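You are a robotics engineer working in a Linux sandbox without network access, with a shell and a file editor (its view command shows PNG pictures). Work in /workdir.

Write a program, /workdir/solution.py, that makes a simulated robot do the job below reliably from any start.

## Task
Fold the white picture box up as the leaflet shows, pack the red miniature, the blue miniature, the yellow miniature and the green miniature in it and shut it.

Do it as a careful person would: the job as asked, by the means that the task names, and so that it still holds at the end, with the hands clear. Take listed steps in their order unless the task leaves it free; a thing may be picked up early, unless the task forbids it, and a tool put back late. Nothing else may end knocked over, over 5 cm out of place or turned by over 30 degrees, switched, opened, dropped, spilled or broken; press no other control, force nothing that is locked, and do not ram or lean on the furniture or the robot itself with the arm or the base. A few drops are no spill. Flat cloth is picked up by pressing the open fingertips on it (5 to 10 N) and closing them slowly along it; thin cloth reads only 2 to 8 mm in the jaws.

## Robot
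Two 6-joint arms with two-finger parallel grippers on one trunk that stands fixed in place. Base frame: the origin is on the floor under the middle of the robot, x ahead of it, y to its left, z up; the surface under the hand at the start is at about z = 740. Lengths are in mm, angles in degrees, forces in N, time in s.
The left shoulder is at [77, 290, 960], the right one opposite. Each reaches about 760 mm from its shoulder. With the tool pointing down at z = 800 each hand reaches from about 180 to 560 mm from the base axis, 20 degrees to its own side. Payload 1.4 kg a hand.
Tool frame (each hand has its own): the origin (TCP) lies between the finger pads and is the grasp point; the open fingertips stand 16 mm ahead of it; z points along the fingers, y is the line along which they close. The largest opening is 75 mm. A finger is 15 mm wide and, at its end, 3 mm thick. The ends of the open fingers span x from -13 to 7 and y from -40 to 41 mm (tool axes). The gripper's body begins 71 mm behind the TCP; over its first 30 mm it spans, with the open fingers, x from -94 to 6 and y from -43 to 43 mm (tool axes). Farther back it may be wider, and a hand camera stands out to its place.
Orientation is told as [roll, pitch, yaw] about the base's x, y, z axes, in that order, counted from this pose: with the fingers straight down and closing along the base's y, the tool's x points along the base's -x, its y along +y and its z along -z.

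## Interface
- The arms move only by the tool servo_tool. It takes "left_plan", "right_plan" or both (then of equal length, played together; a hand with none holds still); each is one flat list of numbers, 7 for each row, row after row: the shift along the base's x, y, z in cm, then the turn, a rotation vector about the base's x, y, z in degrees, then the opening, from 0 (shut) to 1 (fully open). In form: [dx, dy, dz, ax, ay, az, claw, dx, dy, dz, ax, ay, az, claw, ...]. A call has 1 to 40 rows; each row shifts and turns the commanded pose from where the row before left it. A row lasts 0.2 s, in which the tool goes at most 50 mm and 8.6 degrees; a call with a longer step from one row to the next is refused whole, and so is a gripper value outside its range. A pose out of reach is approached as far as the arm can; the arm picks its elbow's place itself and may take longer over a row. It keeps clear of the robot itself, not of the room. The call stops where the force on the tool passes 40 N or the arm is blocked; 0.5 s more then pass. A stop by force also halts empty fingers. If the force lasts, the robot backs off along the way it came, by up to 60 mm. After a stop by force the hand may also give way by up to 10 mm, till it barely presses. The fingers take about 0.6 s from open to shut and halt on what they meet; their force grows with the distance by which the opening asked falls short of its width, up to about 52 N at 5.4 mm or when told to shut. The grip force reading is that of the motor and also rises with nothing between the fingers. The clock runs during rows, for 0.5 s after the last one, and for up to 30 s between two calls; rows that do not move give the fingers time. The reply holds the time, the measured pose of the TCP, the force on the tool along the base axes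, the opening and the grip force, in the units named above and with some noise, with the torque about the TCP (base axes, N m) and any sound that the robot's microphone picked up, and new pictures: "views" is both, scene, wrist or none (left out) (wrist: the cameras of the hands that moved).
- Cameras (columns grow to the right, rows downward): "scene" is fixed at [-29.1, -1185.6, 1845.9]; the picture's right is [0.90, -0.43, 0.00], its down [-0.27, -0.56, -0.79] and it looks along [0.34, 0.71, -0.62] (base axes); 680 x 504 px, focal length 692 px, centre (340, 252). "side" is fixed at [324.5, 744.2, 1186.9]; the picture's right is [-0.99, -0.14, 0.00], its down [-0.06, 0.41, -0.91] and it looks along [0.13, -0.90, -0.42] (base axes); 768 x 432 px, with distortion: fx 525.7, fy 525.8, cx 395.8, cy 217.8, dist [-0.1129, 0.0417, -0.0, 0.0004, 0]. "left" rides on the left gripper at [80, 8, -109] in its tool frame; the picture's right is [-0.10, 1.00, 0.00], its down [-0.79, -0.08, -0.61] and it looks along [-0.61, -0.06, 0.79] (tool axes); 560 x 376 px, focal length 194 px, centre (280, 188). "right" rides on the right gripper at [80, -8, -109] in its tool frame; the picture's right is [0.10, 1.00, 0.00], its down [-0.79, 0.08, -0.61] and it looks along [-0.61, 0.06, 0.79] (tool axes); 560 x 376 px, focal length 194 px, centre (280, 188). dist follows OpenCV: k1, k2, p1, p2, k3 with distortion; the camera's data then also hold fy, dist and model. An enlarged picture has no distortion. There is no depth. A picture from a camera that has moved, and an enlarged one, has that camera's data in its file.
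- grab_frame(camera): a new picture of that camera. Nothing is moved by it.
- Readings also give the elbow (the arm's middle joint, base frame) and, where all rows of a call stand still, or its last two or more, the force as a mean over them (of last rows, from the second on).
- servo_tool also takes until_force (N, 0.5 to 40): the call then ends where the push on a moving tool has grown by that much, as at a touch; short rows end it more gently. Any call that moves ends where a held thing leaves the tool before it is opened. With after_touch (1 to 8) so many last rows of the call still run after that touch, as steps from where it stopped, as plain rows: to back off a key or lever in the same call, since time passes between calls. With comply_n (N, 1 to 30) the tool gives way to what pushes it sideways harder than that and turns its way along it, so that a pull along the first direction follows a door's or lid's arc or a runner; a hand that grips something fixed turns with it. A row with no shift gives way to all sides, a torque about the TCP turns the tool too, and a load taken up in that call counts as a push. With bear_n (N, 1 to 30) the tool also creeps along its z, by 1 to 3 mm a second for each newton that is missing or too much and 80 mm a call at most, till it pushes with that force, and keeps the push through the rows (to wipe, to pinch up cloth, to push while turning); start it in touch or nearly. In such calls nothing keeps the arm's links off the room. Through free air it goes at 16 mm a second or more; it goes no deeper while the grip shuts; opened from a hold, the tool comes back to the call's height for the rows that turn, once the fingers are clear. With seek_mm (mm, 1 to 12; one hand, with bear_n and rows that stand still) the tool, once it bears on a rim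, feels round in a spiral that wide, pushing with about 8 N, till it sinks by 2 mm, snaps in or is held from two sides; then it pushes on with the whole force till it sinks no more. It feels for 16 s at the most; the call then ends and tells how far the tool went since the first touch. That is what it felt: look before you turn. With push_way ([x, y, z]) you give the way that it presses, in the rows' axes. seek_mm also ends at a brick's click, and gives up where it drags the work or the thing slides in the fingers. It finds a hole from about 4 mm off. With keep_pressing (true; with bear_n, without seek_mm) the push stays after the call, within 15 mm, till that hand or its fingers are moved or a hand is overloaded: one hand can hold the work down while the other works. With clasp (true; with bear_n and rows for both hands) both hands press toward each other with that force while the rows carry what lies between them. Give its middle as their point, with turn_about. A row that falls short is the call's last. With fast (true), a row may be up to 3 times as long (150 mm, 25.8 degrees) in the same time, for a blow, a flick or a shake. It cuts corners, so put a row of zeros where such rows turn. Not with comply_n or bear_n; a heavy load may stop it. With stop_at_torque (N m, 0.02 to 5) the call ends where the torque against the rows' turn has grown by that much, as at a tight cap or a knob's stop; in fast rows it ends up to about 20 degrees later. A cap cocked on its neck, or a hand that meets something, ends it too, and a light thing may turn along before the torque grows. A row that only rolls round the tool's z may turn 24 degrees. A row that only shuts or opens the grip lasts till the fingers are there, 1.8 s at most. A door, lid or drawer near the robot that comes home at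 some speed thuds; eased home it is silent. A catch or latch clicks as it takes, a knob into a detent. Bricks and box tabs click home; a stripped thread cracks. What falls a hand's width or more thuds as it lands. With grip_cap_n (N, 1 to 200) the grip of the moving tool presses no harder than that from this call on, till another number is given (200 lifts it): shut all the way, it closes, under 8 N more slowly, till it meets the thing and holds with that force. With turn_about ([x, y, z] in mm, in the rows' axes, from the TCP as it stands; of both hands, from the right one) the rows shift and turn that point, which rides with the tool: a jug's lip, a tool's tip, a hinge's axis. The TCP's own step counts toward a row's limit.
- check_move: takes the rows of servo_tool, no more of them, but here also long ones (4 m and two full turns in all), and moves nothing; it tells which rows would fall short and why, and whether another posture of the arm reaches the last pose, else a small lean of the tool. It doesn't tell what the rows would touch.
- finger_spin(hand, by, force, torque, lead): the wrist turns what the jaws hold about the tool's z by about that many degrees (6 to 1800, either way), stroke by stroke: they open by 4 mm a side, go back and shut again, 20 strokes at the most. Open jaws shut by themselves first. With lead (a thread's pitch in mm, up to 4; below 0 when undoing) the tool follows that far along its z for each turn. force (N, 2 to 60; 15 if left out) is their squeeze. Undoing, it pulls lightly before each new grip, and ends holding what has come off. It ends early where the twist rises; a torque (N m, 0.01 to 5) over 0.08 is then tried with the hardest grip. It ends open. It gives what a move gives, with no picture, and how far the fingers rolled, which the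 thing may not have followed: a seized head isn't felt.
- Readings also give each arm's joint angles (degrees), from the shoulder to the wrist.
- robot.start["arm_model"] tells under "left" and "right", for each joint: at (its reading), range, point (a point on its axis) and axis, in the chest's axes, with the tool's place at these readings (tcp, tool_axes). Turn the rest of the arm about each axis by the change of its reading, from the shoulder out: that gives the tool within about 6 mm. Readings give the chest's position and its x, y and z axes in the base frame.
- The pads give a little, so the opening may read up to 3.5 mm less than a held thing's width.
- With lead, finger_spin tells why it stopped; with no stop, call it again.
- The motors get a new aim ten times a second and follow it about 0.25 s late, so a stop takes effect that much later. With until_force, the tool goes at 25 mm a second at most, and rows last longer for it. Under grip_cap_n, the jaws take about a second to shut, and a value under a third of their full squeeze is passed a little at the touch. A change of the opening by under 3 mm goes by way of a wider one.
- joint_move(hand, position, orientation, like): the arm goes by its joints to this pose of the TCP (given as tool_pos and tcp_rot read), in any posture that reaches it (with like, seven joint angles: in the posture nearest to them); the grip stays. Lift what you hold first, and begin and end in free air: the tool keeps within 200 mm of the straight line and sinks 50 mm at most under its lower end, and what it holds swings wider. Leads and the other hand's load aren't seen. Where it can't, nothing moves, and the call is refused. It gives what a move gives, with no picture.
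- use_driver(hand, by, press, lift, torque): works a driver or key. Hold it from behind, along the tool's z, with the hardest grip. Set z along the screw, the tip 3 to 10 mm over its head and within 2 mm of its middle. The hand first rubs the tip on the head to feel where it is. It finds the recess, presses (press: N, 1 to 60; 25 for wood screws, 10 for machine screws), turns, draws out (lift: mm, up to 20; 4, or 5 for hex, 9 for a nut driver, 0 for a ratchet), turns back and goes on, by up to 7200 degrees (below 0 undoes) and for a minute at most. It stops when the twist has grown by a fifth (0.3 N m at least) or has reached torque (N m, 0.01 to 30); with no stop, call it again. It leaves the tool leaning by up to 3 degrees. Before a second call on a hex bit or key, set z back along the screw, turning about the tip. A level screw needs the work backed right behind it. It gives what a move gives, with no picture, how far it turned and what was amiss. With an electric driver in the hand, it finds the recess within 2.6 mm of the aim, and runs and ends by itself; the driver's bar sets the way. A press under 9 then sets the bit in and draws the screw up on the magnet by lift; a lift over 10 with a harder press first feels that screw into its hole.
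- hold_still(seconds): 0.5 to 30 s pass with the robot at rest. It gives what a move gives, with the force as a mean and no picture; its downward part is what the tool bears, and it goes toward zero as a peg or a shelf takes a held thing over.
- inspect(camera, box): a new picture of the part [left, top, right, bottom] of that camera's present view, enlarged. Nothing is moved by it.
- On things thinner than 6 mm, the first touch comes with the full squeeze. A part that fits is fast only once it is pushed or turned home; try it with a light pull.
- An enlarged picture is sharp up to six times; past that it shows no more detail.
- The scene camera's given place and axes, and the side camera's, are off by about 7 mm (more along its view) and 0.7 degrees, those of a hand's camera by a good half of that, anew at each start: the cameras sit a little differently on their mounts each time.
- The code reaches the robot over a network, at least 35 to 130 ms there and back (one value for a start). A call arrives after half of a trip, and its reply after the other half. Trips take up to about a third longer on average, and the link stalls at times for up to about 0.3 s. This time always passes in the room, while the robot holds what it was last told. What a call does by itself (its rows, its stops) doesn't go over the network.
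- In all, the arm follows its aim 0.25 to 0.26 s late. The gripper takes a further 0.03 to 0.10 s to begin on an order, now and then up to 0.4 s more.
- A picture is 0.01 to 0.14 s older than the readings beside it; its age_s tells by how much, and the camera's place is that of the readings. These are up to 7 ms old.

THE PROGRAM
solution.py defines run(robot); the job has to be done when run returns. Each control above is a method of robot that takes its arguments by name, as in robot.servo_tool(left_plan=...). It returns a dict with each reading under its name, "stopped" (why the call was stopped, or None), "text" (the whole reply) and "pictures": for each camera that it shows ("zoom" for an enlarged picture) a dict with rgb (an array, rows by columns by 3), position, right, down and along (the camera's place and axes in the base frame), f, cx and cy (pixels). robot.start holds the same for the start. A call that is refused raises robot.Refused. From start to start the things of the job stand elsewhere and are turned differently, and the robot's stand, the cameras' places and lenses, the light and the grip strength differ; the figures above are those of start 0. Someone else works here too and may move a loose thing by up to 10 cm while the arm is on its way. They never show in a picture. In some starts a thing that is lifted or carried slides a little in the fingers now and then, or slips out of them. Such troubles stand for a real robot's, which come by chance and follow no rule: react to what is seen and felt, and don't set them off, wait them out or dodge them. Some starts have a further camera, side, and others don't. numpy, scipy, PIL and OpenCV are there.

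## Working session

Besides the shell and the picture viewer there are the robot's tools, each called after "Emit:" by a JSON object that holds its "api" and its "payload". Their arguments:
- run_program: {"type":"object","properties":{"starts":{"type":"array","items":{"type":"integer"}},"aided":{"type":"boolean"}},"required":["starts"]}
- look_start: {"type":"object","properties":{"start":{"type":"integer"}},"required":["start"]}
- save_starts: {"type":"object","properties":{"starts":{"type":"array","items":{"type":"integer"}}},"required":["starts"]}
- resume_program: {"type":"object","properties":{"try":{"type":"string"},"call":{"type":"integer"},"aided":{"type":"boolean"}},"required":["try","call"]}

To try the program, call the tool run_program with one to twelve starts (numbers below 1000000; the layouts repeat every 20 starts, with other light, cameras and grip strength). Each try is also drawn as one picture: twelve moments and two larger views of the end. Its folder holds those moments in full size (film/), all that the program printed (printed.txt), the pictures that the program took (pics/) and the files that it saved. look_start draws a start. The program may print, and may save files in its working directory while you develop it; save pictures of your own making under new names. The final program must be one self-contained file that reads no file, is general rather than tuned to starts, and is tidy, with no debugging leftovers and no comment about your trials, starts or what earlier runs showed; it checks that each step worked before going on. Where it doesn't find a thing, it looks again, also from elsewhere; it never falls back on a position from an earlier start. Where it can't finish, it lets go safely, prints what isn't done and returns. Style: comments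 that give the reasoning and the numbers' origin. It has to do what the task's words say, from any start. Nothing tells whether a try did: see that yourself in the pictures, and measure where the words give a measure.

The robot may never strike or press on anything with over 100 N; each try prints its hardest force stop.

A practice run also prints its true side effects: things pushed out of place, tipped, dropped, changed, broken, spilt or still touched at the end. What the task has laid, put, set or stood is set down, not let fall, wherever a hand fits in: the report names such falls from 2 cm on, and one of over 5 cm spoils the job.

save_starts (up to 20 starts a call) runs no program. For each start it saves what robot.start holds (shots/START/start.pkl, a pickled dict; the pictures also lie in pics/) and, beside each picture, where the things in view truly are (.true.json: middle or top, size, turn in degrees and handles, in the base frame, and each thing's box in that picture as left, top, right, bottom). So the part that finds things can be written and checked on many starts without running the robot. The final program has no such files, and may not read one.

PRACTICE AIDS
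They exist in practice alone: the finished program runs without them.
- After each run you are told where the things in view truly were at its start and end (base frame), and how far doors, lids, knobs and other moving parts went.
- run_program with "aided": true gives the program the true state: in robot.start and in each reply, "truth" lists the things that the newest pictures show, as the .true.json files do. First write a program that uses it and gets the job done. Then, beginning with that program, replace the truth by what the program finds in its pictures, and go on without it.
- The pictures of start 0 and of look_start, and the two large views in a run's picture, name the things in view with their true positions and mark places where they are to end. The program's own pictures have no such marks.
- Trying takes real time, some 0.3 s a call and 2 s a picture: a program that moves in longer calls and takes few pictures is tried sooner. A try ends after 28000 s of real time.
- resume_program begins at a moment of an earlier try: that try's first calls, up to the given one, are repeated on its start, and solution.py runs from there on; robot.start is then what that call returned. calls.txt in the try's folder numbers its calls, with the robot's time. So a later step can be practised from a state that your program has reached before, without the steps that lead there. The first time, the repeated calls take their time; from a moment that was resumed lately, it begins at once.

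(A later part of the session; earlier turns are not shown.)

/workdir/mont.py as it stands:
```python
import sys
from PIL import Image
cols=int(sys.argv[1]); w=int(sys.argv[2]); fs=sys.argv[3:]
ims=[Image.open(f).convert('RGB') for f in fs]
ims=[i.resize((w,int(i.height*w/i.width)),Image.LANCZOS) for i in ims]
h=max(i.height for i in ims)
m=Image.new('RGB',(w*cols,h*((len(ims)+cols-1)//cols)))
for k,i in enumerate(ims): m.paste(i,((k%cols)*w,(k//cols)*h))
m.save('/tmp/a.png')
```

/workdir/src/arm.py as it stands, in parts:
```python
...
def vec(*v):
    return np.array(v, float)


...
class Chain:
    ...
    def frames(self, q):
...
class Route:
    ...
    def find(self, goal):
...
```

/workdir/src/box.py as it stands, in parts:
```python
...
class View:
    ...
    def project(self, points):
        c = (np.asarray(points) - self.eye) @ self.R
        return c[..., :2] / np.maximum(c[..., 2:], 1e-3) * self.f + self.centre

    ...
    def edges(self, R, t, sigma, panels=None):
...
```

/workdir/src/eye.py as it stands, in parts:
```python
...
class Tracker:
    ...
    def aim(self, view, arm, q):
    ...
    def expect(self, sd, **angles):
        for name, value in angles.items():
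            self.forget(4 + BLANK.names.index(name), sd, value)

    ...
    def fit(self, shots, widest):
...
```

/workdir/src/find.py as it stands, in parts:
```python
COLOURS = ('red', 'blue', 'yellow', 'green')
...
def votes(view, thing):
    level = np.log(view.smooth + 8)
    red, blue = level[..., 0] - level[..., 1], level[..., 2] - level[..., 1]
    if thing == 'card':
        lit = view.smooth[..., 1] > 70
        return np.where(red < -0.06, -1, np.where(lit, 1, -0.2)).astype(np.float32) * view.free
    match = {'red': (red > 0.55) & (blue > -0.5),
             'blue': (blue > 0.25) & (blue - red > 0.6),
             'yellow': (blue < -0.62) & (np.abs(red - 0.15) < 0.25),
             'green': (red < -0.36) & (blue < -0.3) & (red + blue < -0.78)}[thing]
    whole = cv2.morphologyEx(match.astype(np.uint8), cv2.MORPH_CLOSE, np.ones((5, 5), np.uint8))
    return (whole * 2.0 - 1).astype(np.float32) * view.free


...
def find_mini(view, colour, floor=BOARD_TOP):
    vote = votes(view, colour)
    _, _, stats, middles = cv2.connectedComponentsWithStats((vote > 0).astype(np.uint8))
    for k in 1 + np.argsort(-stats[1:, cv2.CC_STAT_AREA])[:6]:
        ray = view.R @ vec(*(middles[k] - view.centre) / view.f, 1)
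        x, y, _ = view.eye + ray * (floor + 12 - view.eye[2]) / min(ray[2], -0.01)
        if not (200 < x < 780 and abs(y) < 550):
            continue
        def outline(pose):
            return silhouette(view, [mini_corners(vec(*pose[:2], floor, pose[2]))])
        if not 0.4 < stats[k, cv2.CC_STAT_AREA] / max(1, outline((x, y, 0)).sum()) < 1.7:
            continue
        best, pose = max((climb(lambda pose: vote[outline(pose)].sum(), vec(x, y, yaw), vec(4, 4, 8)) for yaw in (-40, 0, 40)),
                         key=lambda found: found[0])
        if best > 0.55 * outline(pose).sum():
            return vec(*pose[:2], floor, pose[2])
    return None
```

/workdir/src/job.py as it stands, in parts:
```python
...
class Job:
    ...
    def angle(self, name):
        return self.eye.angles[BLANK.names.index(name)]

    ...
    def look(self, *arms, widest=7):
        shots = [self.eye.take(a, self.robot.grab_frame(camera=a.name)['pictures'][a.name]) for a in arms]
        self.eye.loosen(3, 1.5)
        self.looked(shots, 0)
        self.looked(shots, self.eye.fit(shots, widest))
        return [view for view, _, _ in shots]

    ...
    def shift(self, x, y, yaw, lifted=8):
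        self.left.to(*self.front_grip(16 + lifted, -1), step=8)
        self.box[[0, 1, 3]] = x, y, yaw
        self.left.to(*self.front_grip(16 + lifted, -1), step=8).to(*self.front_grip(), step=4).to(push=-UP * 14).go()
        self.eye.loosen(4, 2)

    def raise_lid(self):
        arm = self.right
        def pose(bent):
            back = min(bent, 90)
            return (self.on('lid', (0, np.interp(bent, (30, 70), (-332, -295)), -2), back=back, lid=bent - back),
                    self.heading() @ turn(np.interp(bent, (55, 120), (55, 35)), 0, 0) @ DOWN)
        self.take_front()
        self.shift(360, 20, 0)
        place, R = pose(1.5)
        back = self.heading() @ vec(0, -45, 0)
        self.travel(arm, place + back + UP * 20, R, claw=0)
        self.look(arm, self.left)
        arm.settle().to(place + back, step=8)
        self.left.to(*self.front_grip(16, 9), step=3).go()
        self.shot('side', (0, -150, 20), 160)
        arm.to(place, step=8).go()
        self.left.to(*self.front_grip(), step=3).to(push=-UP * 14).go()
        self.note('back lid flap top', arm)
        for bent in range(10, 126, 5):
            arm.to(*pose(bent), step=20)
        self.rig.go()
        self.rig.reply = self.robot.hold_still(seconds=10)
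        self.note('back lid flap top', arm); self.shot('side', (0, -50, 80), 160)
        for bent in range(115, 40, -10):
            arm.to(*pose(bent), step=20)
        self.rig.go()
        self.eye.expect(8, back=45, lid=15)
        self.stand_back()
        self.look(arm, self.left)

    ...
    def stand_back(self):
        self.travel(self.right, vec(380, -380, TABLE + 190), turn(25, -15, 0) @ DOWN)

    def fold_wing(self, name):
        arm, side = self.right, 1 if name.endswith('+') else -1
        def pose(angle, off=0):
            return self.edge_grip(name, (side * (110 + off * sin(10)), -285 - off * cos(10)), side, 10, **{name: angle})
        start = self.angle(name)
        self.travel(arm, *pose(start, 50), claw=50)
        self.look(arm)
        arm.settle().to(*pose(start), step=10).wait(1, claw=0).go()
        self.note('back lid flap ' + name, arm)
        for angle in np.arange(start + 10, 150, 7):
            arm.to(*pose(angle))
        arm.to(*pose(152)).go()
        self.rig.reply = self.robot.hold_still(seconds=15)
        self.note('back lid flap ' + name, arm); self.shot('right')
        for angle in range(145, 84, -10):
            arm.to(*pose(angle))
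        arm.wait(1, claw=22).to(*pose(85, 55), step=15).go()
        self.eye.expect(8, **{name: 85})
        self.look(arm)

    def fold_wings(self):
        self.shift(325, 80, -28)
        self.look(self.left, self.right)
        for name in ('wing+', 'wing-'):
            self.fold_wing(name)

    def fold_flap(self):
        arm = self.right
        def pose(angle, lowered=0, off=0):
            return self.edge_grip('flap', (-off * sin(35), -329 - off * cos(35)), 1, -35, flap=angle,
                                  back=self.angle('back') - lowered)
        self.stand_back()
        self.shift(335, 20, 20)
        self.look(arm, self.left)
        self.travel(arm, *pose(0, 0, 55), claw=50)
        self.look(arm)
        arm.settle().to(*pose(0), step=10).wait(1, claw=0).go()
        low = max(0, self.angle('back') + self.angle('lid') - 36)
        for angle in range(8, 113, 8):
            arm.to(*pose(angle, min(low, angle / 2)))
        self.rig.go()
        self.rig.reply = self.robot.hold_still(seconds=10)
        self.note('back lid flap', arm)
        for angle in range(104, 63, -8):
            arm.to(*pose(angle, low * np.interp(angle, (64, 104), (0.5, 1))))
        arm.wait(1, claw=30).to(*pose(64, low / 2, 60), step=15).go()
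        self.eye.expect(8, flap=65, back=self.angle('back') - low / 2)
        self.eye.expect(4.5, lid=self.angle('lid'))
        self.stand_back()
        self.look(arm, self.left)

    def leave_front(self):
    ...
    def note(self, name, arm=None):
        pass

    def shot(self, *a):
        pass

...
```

View /tmp/a.png

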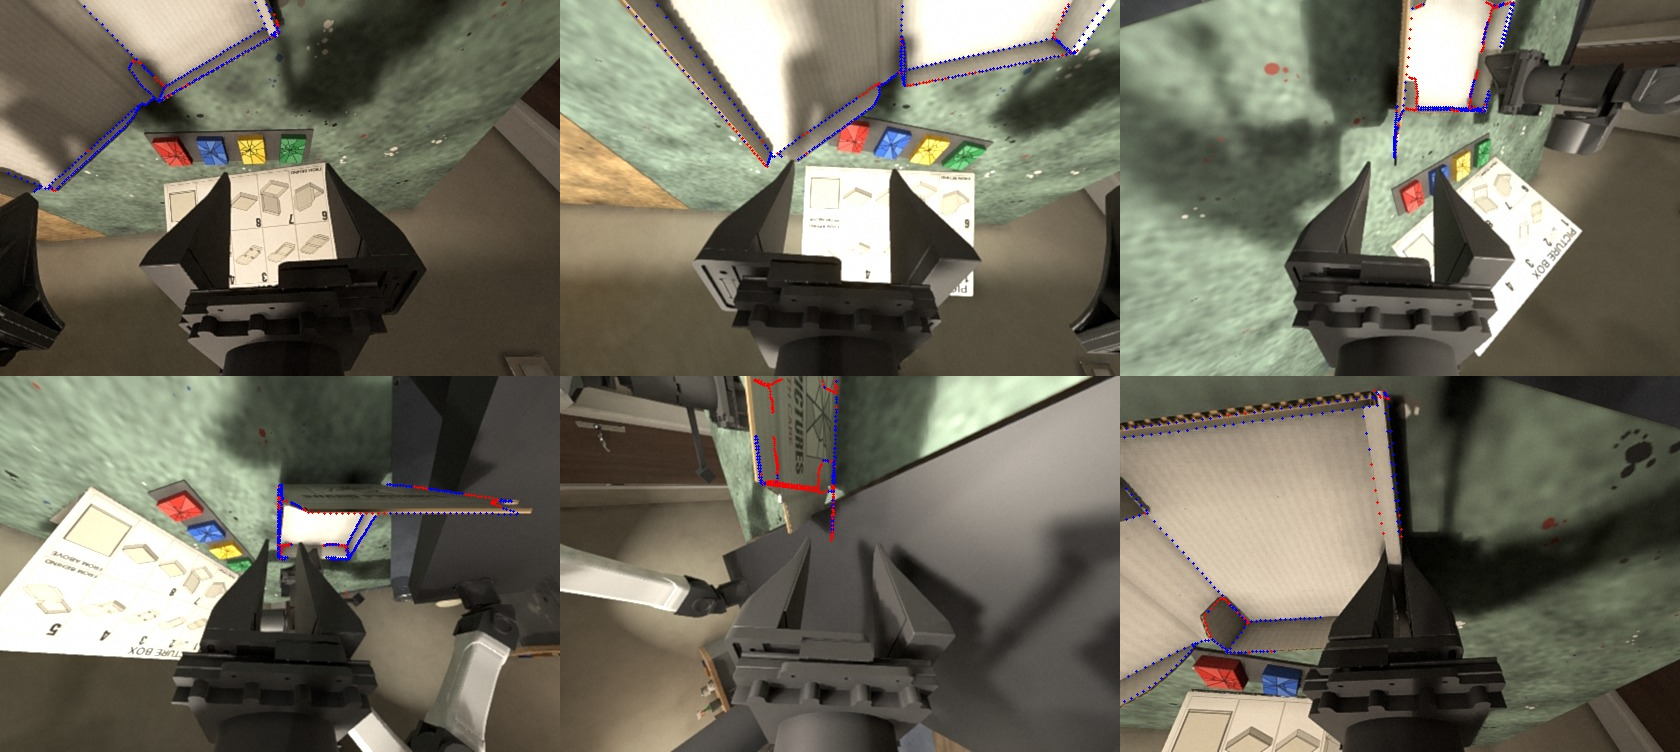

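```bash
cd /workdir; cat >> /tmp/h.py <<'E'
import glob
def load(run):
    d=sorted(glob.glob('/workdir/runs/%s*'%run))[-1]; recs=pickle.load(open(d+'/rec.pkl','rb'))
    st=pickle.load(open(sorted(glob.glob(d+'/ck_*.pkl'))[0],'rb'))['start']
    class R: start=st
    return Job(R),recs
def shots_of(j,r,after=True):
    e=j.eye; e.x[:],e.P[:]=r['before'][:2]
    for a,q in zip((j.left,j.right),r['before'][2]): e.seen_at[a]=q
    if after: e.x[:]=r['x']
    out=[]
    for rgb,free,name,q,slip,f,c in r['shots']:
        a=getattr(j,name); a.slip=slip; v=View(dict(rgb=rgb,position=[0,0,0],right=[1,0,0],down=[0,1,0],along=[0,0,1],f=f,cx=c[0]+.5,cy=c[1]+.5)); v.free=free; e.aim(v,a,q); out.append((v,a,q))
    return out
E
python3 - <<'E'
s=open('/workdir/src/find.py').read()
s=s.replace("(blue > 0.25) & (blue - red > 0.6)","(blue > 0.18) & (blue - red > 0.4)").replace("(blue < -0.62) & (np.abs(red - 0.15) < 0.25)","(blue < -0.5) & (np.abs(red - 0.12) < 0.22)").replace("(red > 0.55) & (blue > -0.5)","(red > 0.45) & (red + blue > 0.2)")
open('/workdir/src/find.py','w').write(s)
E
cat > /tmp/m1.py <<'E'
exec(open('/tmp/h.py').read())
j,recs=load('069'); ims=[]
for r in recs[-3:]:
    for v,a,q in shots_of(j,r):
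        s=''; m=v.rgb.copy()
        for c in COLOURS:
            p=find_mini(v,c); t=r['things'][c+' miniature']; s+=' None' if p is None else ' %s'%(p-vec(*t['centre'][:2],746,t['yaw']%180-90))[[0,1,3]].round()
            m[votes(v,c)>0]=(255,0,255)
        print(a.name,s); ims.append(np.vstack([v.rgb[90:190,120:440],m[90:190,120:440]]))
cv2.imwrite('/tmp/a.png',cv2.resize(np.hstack(ims[:2]),None,fx=2.4,fy=2.4,interpolation=cv2.INTER_NEAREST)[...,::-1])
E
python3 /tmp/m1.py
```

```text
left  [ 2. 13. -3.] [ 2. 14.  2.] [-4. 13. -1.] [-3. 13.  7.]
right  [ 3. 13.  2.] [-0. 11.  4.] [-2. 14.  3.] None
left  [ 4. 16. -3.] [-0. 14.  2.] [-1. 14.  0.] [-1. 14. -5.]
right  [ 4. 15.  3.] [ 4. 14.  5.] None [ 4. 17.  6.]
left  [ 7. 12.  3.] [ 6. 13.  2.] [-0. 13.  0.] [-1. 11.  3.]
right  None [ 3. 10.  2.] [ 1. 11.  7.] None
```

View /tmp/a.png

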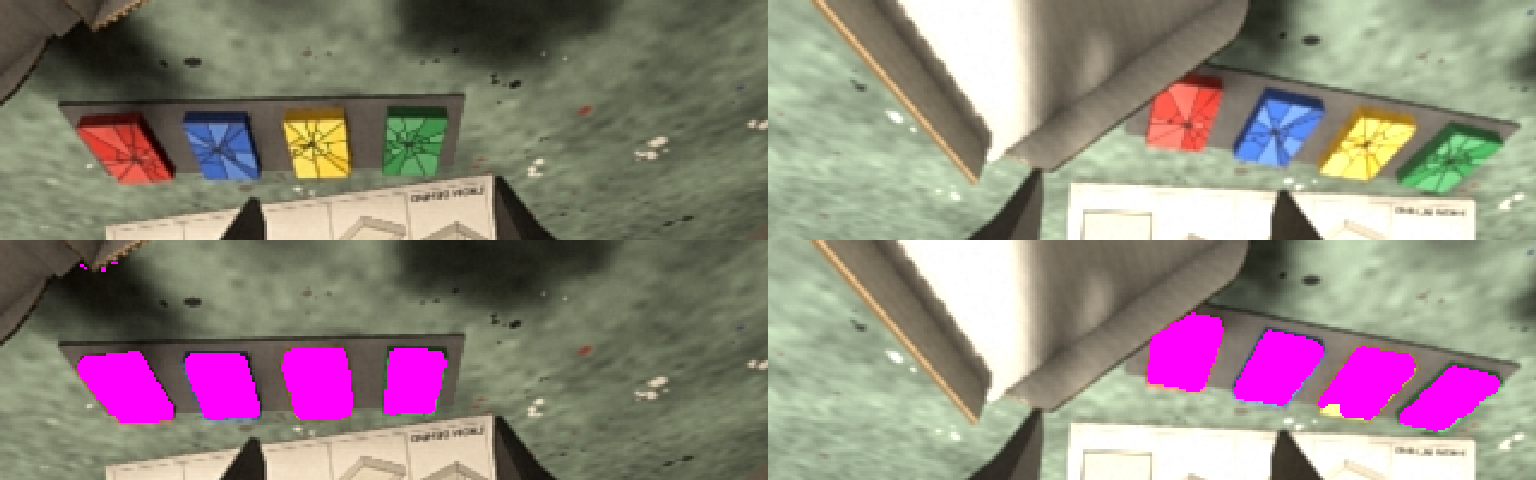

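```bash
cd /workdir; python3 - <<'E'
s=open('/workdir/src/find.py').read()
s=s.replace("(red < -0.36) & (blue < -0.3) & (red + blue < -0.78)","(red < -0.33) & (blue < -0.24) & (red + blue < -0.68)").replace("best > 0.55 *","best > 0.4 *").replace("(blue < -0.5) &","(blue < -0.45) &")
open('/workdir/src/find.py','w').write(s)
s=open('/workdir/src/job.py').read()
s=s.replace("""        self.note('back lid flap ' + name, arm); self.shot('right')
""","""        self.note('back lid flap ' + name, arm)
""")
s=s.replace("""        self.eye.expect(8, **{name: 85})
        self.look(arm)
""","""        self.eye.expect(8, **{name: 85})
        self.look_at_lid()

    def look_at_lid(self):
        self.eye.expect(8, back=self.angle('back'), lid=self.angle('lid'))
        self.stand_back()
        self.look(self.right, self.left)
""")
s=s.replace("self.shift(325, 80, -28)","self.shift(345, 65, -20)").replace("for name in ('wing+', 'wing-'):","for name in ('wing-', 'wing+'):")
s=s.replace("""        self.eye.expect(4.5, lid=self.angle('lid'))
        self.stand_back()
        self.look(arm, self.left)
""","""        self.look_at_lid()
""")
s=s.replace("""        self.eye.expect(8, back=45, lid=15)
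        self.stand_back()
        self.look(arm, self.left)""","""        self.eye.expect(8, back=45, lid=15)
        self.look_at_lid()""")
s=s.replace("""        self.stand_back()
        self.shift(335, 20, 20)""","""        self.shift(335, 20, 20)""")
open('/workdir/src/job.py','w').write(s)
E
python3 /tmp/m1.py; ./mk 4 069 fold_wings
```

```text
left  [ 2. 13. -3.] [ 2. 14.  2.] [-4. 13. -1.] [-7. 11.  3.]
right  [ 3. 13.  2.] [-0. 11.  4.] [-3. 13. -1.] [-3. 14. 13.]
left  [ 4. 16. -3.] [-0. 14.  2.] [-3. 16. -1.] [-0. 13. -1.]
right  [ 4. 15.  3.] [ 4. 14.  5.] [ 1. 16.  4.] [ 2. 14.  2.]
left  [ 7. 12.  3.] [ 6. 13.  2.] [-1. 12.  1.] [-0. 12.  3.]
right  None [ 3. 10.  2.] [ 0. 12.  4.] [-2. 14. 17.]
resume try 069_start4 call 446
dry ok
WARN ('stand', 'right', ('self.fold_wing(name)', 'arm.settle().to(*pose(start), step=10).wait(1, claw=0).go()')) 153
```

Emit:
{"api": "resume_program", "payload": {"try": "069_start4", "call": 446, "aided": true}}

```text
start 4: the program ran to its end; ended at 959 s after 95 calls; force stops 0; side effects: none; picture: runs/070_start4/film.png
truly, at the start (base frame, mm): white picture box middle [328.0, 4.0, 741.0], turned 170.0 degrees; red miniature middle [573.0, -113.0, 754.0], turned 85.0 degrees; white picture box inside top [327.0, 3.0, 743.0], turned 170.0 degrees; blue miniature middle [585.0, -31.0, 754.0], turned 80.0 degrees; yellow miniature middle [596.0, 50.0, 754.0], turned 83.0 degrees; green miniature middle [607.0, 131.0, 754.0], turned 79.0 degrees; white picture box back wall middle [308.0, -110.0, 741.0], turned to -0.0 degrees (shut 90.0, open 0.0); white picture box inner wall middle [355.0, 164.0, 741.0], turned to 0.0 degrees (shut 90.0, open 0.0); white picture box wall top middle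 [351.0, 142.0, 741.0], turned to 0.0 degrees (shut 90.0, open 0.0); white picture box front wall middle [347.0, 119.0, 741.0], turned to -0.0 degrees (shut 90.0, open 0.0); white picture box left back ear middle [417.0, -128.0, 741.0], turned to 0.0 degrees (shut 90.0, open 0.0); white picture box lid middle [289.0, -220.0, 741.0], turned to 0.0 degrees (shut 90.0, open 0.0); white picture box right back ear middle [199.0, -91.0, 741.0], turned to 0.0 degrees (shut 90.0, open 0.0); white picture box right front ear middle [238.0, 139.0, 741.0], turned to 0.0 degrees (shut 90.0, open 0.0); white picture box left front ear middle [457.0, 101.0, 741.0], turned to 0.0 degrees (shut 90.0, open 0.0); white picture box left lid wing middle [389.0, -239.0, 741.0], turned to 0.0 degrees (shut 90.0, open 0.0)
truly, at the end (base frame, mm): white picture box middle [423.0, -3.0, 741.0], turned 178.0 degrees; red miniature middle [462.0, -42.0, 751.0], turned 90.0 degrees; white picture box inside top [423.0, -4.0, 743.0], turned 178.0 degrees; blue miniature middle [373.0, -36.0, 751.0], turned 90.0 degrees; yellow miniature middle [596.0, 50.0, 754.0], turned 83.0 degrees; green miniature middle [607.0, 131.0, 754.0], turned 79.0 degrees; drying board middle [590.0, 9.0, 743.0], turned 82.0 degrees; white picture box left side middle [515.0, -6.0, 761.0], turned to 88.8 degrees (shut 90.0, open 0.0); white picture box lid flap middle [414.0, -252.0, 910.0], turned to 65.1 degrees (shut 90.0, open 0.0); white picture box wall top middle [427.0, 91.0, 781.0], turned to 84.2 degrees (shut 90.0, open 0.0); white picture box inner wall middle [427.0, 87.0, 762.0], turned to 94.7 degrees (shut 90.0, open 0.0); white picture box front wall middle [427.0, 94.0, 761.0], turned to 89.2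 degrees (shut 90.0, open 0.0); white picture box right lid wing middle [328.0, -182.0, 842.0], turned to 86.4 degrees (shut 90.0, open 0.0); white picture box left back ear middle [489.0, -100.0, 761.0], turned to 86.9 degrees (shut 90.0, open 0.0); white picture box lid middle [416.0, -195.0, 830.0], turned to 12.8 degrees (shut 90.0, open 0.0); picture box leaflet middle [777.0, -1.0, 873.0], turned -88.0 degrees
truly, parts that move: white picture box back wall turns from 90 (shut) to 0 (open) degrees: -0 at the start, -0 to 43.7 on the way, 33.7 at the end; white picture box inner wall turns from 90 (shut) to 0 (open) degrees: 0 at the start, 0 to 95.3 on the way, 94.7 at the end; white picture box wall top turns from 90 (shut) to 0 (open) degrees: 0 at the start, 0 to 87.7 on the way, 84.2 at the end; white picture box front wall turns from 90 (shut) to 0 (open) degrees: -0 at the start, -0 to 90.6 on the way, 89.2 at the end; white picture box left back ear turns from 90 (shut) to 0 (open) degrees: 0 at the start, 0 to 87 on the way, 86.9 at the end; white picture box lid turns from 90 (shut) to 0 (open) degrees: 0 at the start, 0 to 14.6 on the way, 12.8 at the end; white picture box right back ear turns from 90 (shut) to 0 (open) degrees: 0 at the start, 0 to 90.8 on the way, 90.6 at the end; white picture box right front ear turns from 90 (shut) to 0 (open) degrees: 0 at the start, 0 to 90 on the way, 89.5 at the end
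```

```bash
cd /workdir; ./lg 4
```

```text
== fold_wings #446
v001 #449 lr 223/319 (343 65 -20) off (-5 8 2) top=87 inner=94 front=90 ear-=90 side-=89 side+=89 heel-=91 heel+=87 back=43 
v002 #451 r 169/330 (343 67 -20) off (-5 10 2) lid=14 
    back=43? lid=15 flap=1 wing-=0 o1.9/0.0 g55 e (-0 0 -2) push (0 0 0) F (-1 -0 1)
    back=43? lid=12 flap=-12 wing-=148 o2.2/0.0 g55 e (-0 1 -0) push (0 0 0) F (2 1 -0)
v004 #467 rl 231/327 (342 65 -21) off (-5 8 2) ear+=90 
v005 #471 r 138/328 (342 67 -21) off (-5 10 2)  ERR flap+4 side-+4
    back=42? lid=13 flap=-1 wing+=-1 o2.2/0.0 g56 e (0 1 3) push (0 0 0) F (-0 -2 1)
    back=42? lid=12 flap=-14 wing+=148 o2.2/0.0 g55 e (-1 -6 1) push (0 0 0) F (4 1 0)
v007 #487 rl 260/470 (338 66 -22) off (-7 10 2)  ERR side-+4
== fold_flap #487
v009 #492 rl 311/460 (333 20 19) off (-2 8 2)  ERR side-+4 heel++4 back+4
v010 #494 r 209/305 (338 20 21) off (3 8 4) wing-=86 ERR side-+4
    back=42? lid=13 flap=111 o2.2/0.0 g55 e (-2 -2 1) push (0 0 0) F (0 -1 3)
v012 #506 rl 355/555 (333 19 20) off (-3 7 3) flap=65 back=33 ERR side-+4 heel++5
== leave_front #506
== pack #507
v014 #511 lr 451/575 (335 17 19) off (-1 5 2) wing+=87 
     red (1 12 0 -3)
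     red None
     blue (5 12 0 -2)
     blue (5 15 0 3)
     yellow (-3 13 0 -1)
     yellow (-2 15 0 3)
     green (-2 13 0 3)
     green (1 15 0 11)
v015 #514 l 270/374 (333 19 19) off (-3 7 2)  ERR heel--4
v016 #518 l 313/403 (419 7 -0) off (-4 10 2) top=84 ERR inner-4
v017 #521 r 162/189 (418 6 -1) off (-5 9 1)  
     red (-0 14 0 1)
     o49.2/44.0 g38 e (1 1 -0) push (0 0 0) F (-8 -2 1)
     o49.2/44.0 g39 e (-5 -1 -8) push (0 0 0) F (2 -1 -0)
v018 #525 r 192/310 (422 6 -1) off (-1 9 1)  
     o49.2/44.0 g38 e (1 -2 2) push (0 0 -3) F (3 2 5)
v019 #528 r 233/317 (421 8 -1) off (-2 11 1)  
     in box (40 -38 3) 2 seen (42 -37 2)
v020 #531 r 147/167 (421 7 -1) off (-2 10 1)  
     blue (1 13 0 2)
     o49.0/44.0 g32 e (5 1 3) push (0 0 0) F (-1 0 2)
     o49.0/44.0 g32 e (-2 -1 -8) push (0 0 0) F (12 5 -1)
v021 #535 r 275/436 (422 7 -1) off (-1 10 1)  
     o49.0/44.0 g33 e (-0 1 4) push (0 0 -3) F (-0 -0 6)
v022 #538 r 301/459 (423 7 -1) off (0 10 1)  
     in box (-49 -35 3) 2 seen (-27 -35 2)
v023 #541 l 65/138 (422 3 0) off (-1 6 2)  
     yellow (21 7 0 7)
CRASH Unreachable('no posture for [581.  62. 805.]')
  at pack self.stow(colour, slot)
  at stow arm.settle().to(*self.mini_grip(pose, tilt, 20), step=10).to(*self.mini_grip(pose, tilt), 
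  at to self.add(start + (place - start) * s - Rs @ point, Rs, point, push0 + (push - push0) * s,
== end #541
```

```bash
cd /workdir; python3 mont.py 2 700 runs/070_start4/v0{20,21,22,23}.jpg
```

```text
(no output)
```

View /tmp/a.png

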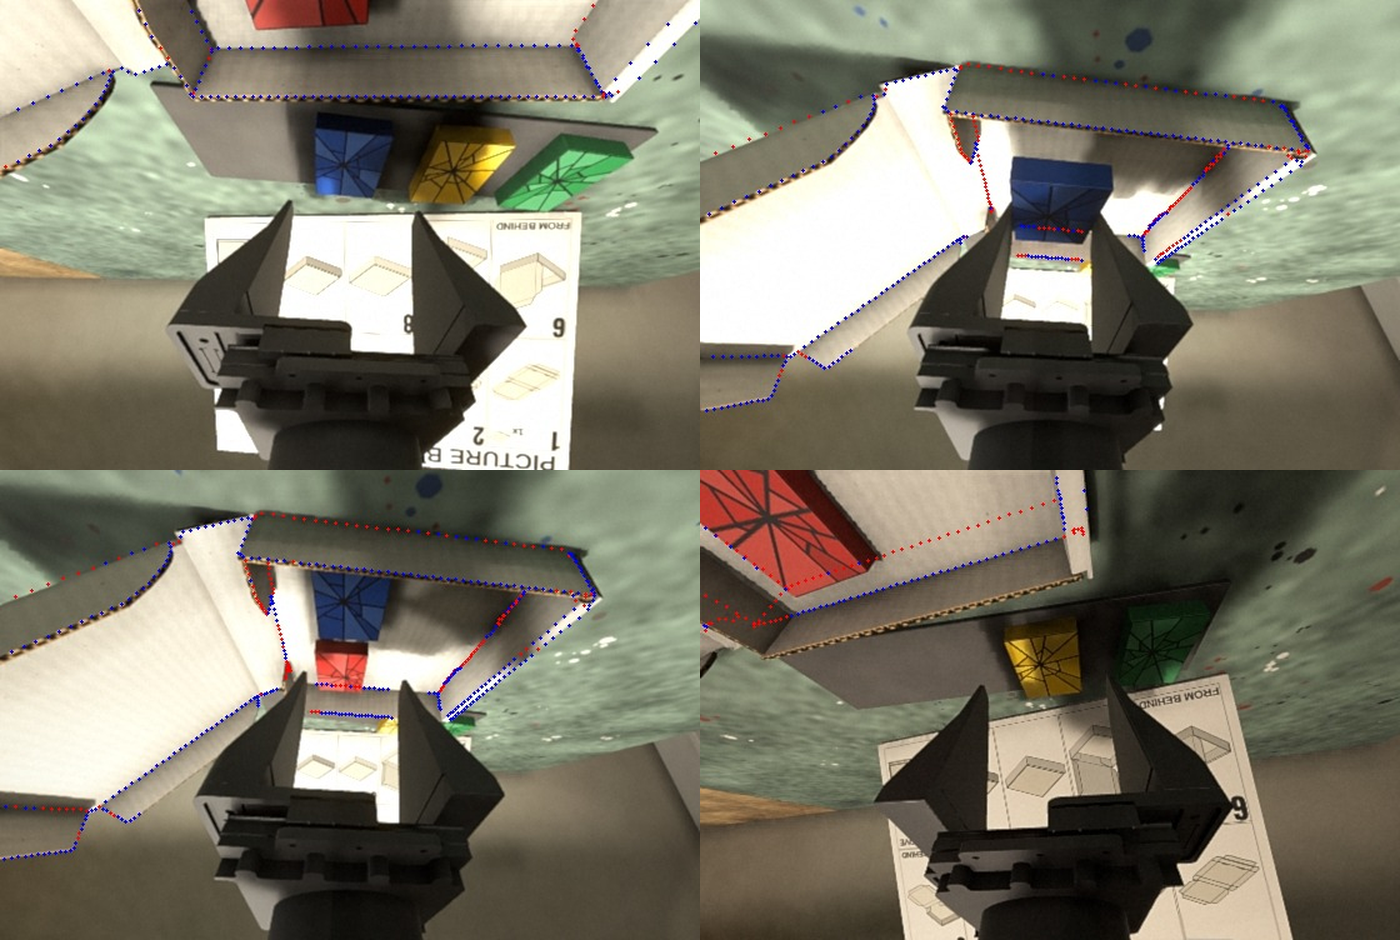

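```bash
cd /workdir; cat > /tmp/m2.py <<'E'
exec(open('/tmp/h.py').read())
j,recs=load('070'); r=recs[-1]; e=j.eye
sh=shots_of(j,r,False); v,a,q=sh[0]; print('q',q,'eye prior',v.eye, 'box',e.box)
def draw(v):
    im=v.rgb.copy(); keep,P,sl,miss,w,_=v.edges(*e.frames(),1)
    for u,ww in zip(v.project(P),w): cv2.circle(im,tuple(int(x) for x in np.round(u)),1,(255,0,0) if ww<.4 else (0,0,255),-1)
    return im
A=draw(v); print(find_mini(v,'yellow'),r['things']['yellow miniature']['centre'])
M=e.aim(v,a,q); print('cam sd',np.sqrt(np.diag(M@e.P@M.T)))
print(e.x[19:49].round(1))
print(e.fit(sh,7)); e.aim(v,a,q); print('eye post',v.eye,e.box); print(e.x[19:49].round(1))
cv2.imwrite('/tmp/a.png',np.hstack([A,draw(v)])[...,::-1])
p,R,ax,pts=a.chain.frames(q); print('elbow bend',np.degrees(np.arccos(np.dot(*[(u/np.linalg.norm(u)) for u in(pts[2]-pts[1],pts[3]-pts[2])]))))
E
python3 /tmp/m2.py
```

```text
q [26.1 68.4 34.3 53.9 93.6 15.7] eye prior [459.5  93.3 892.1] box [423.    7.  740.4  -0.9]
[612.2  59.1 746.   -2. ] [596.0, 50.0, 754.0]
cam sd [1.4 1.6 2.5 0.3 0.5 0.3]
[-0.9  0.2  1.1  1.3  2.5  0.5  0.  -0.2  0.3 -0.   0.4  0.2  0.1  0.2  0.   0.2 -0.1 -0.2  0.  -0.  -0.   0.1  0.  -0.   0.2  4.4 -2.6  0.2  0.8  0.7]
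(np.int64(65), 138)
eye post [460.2  93.5 894.5] [422.2   2.7 740.4   0.2]
[-0.9  0.1  1.   1.3  2.5  0.5  0.  -0.1  0.3 -0.   0.4  0.2  0.1  0.3 -0.   0.2 -0.1 -0.2 -0.  -0.2 -0.1  0.1 -0.  -0.   0.2  4.4 -2.5  0.2  0.8  0.7]
elbow bend 20.501668930986526
```

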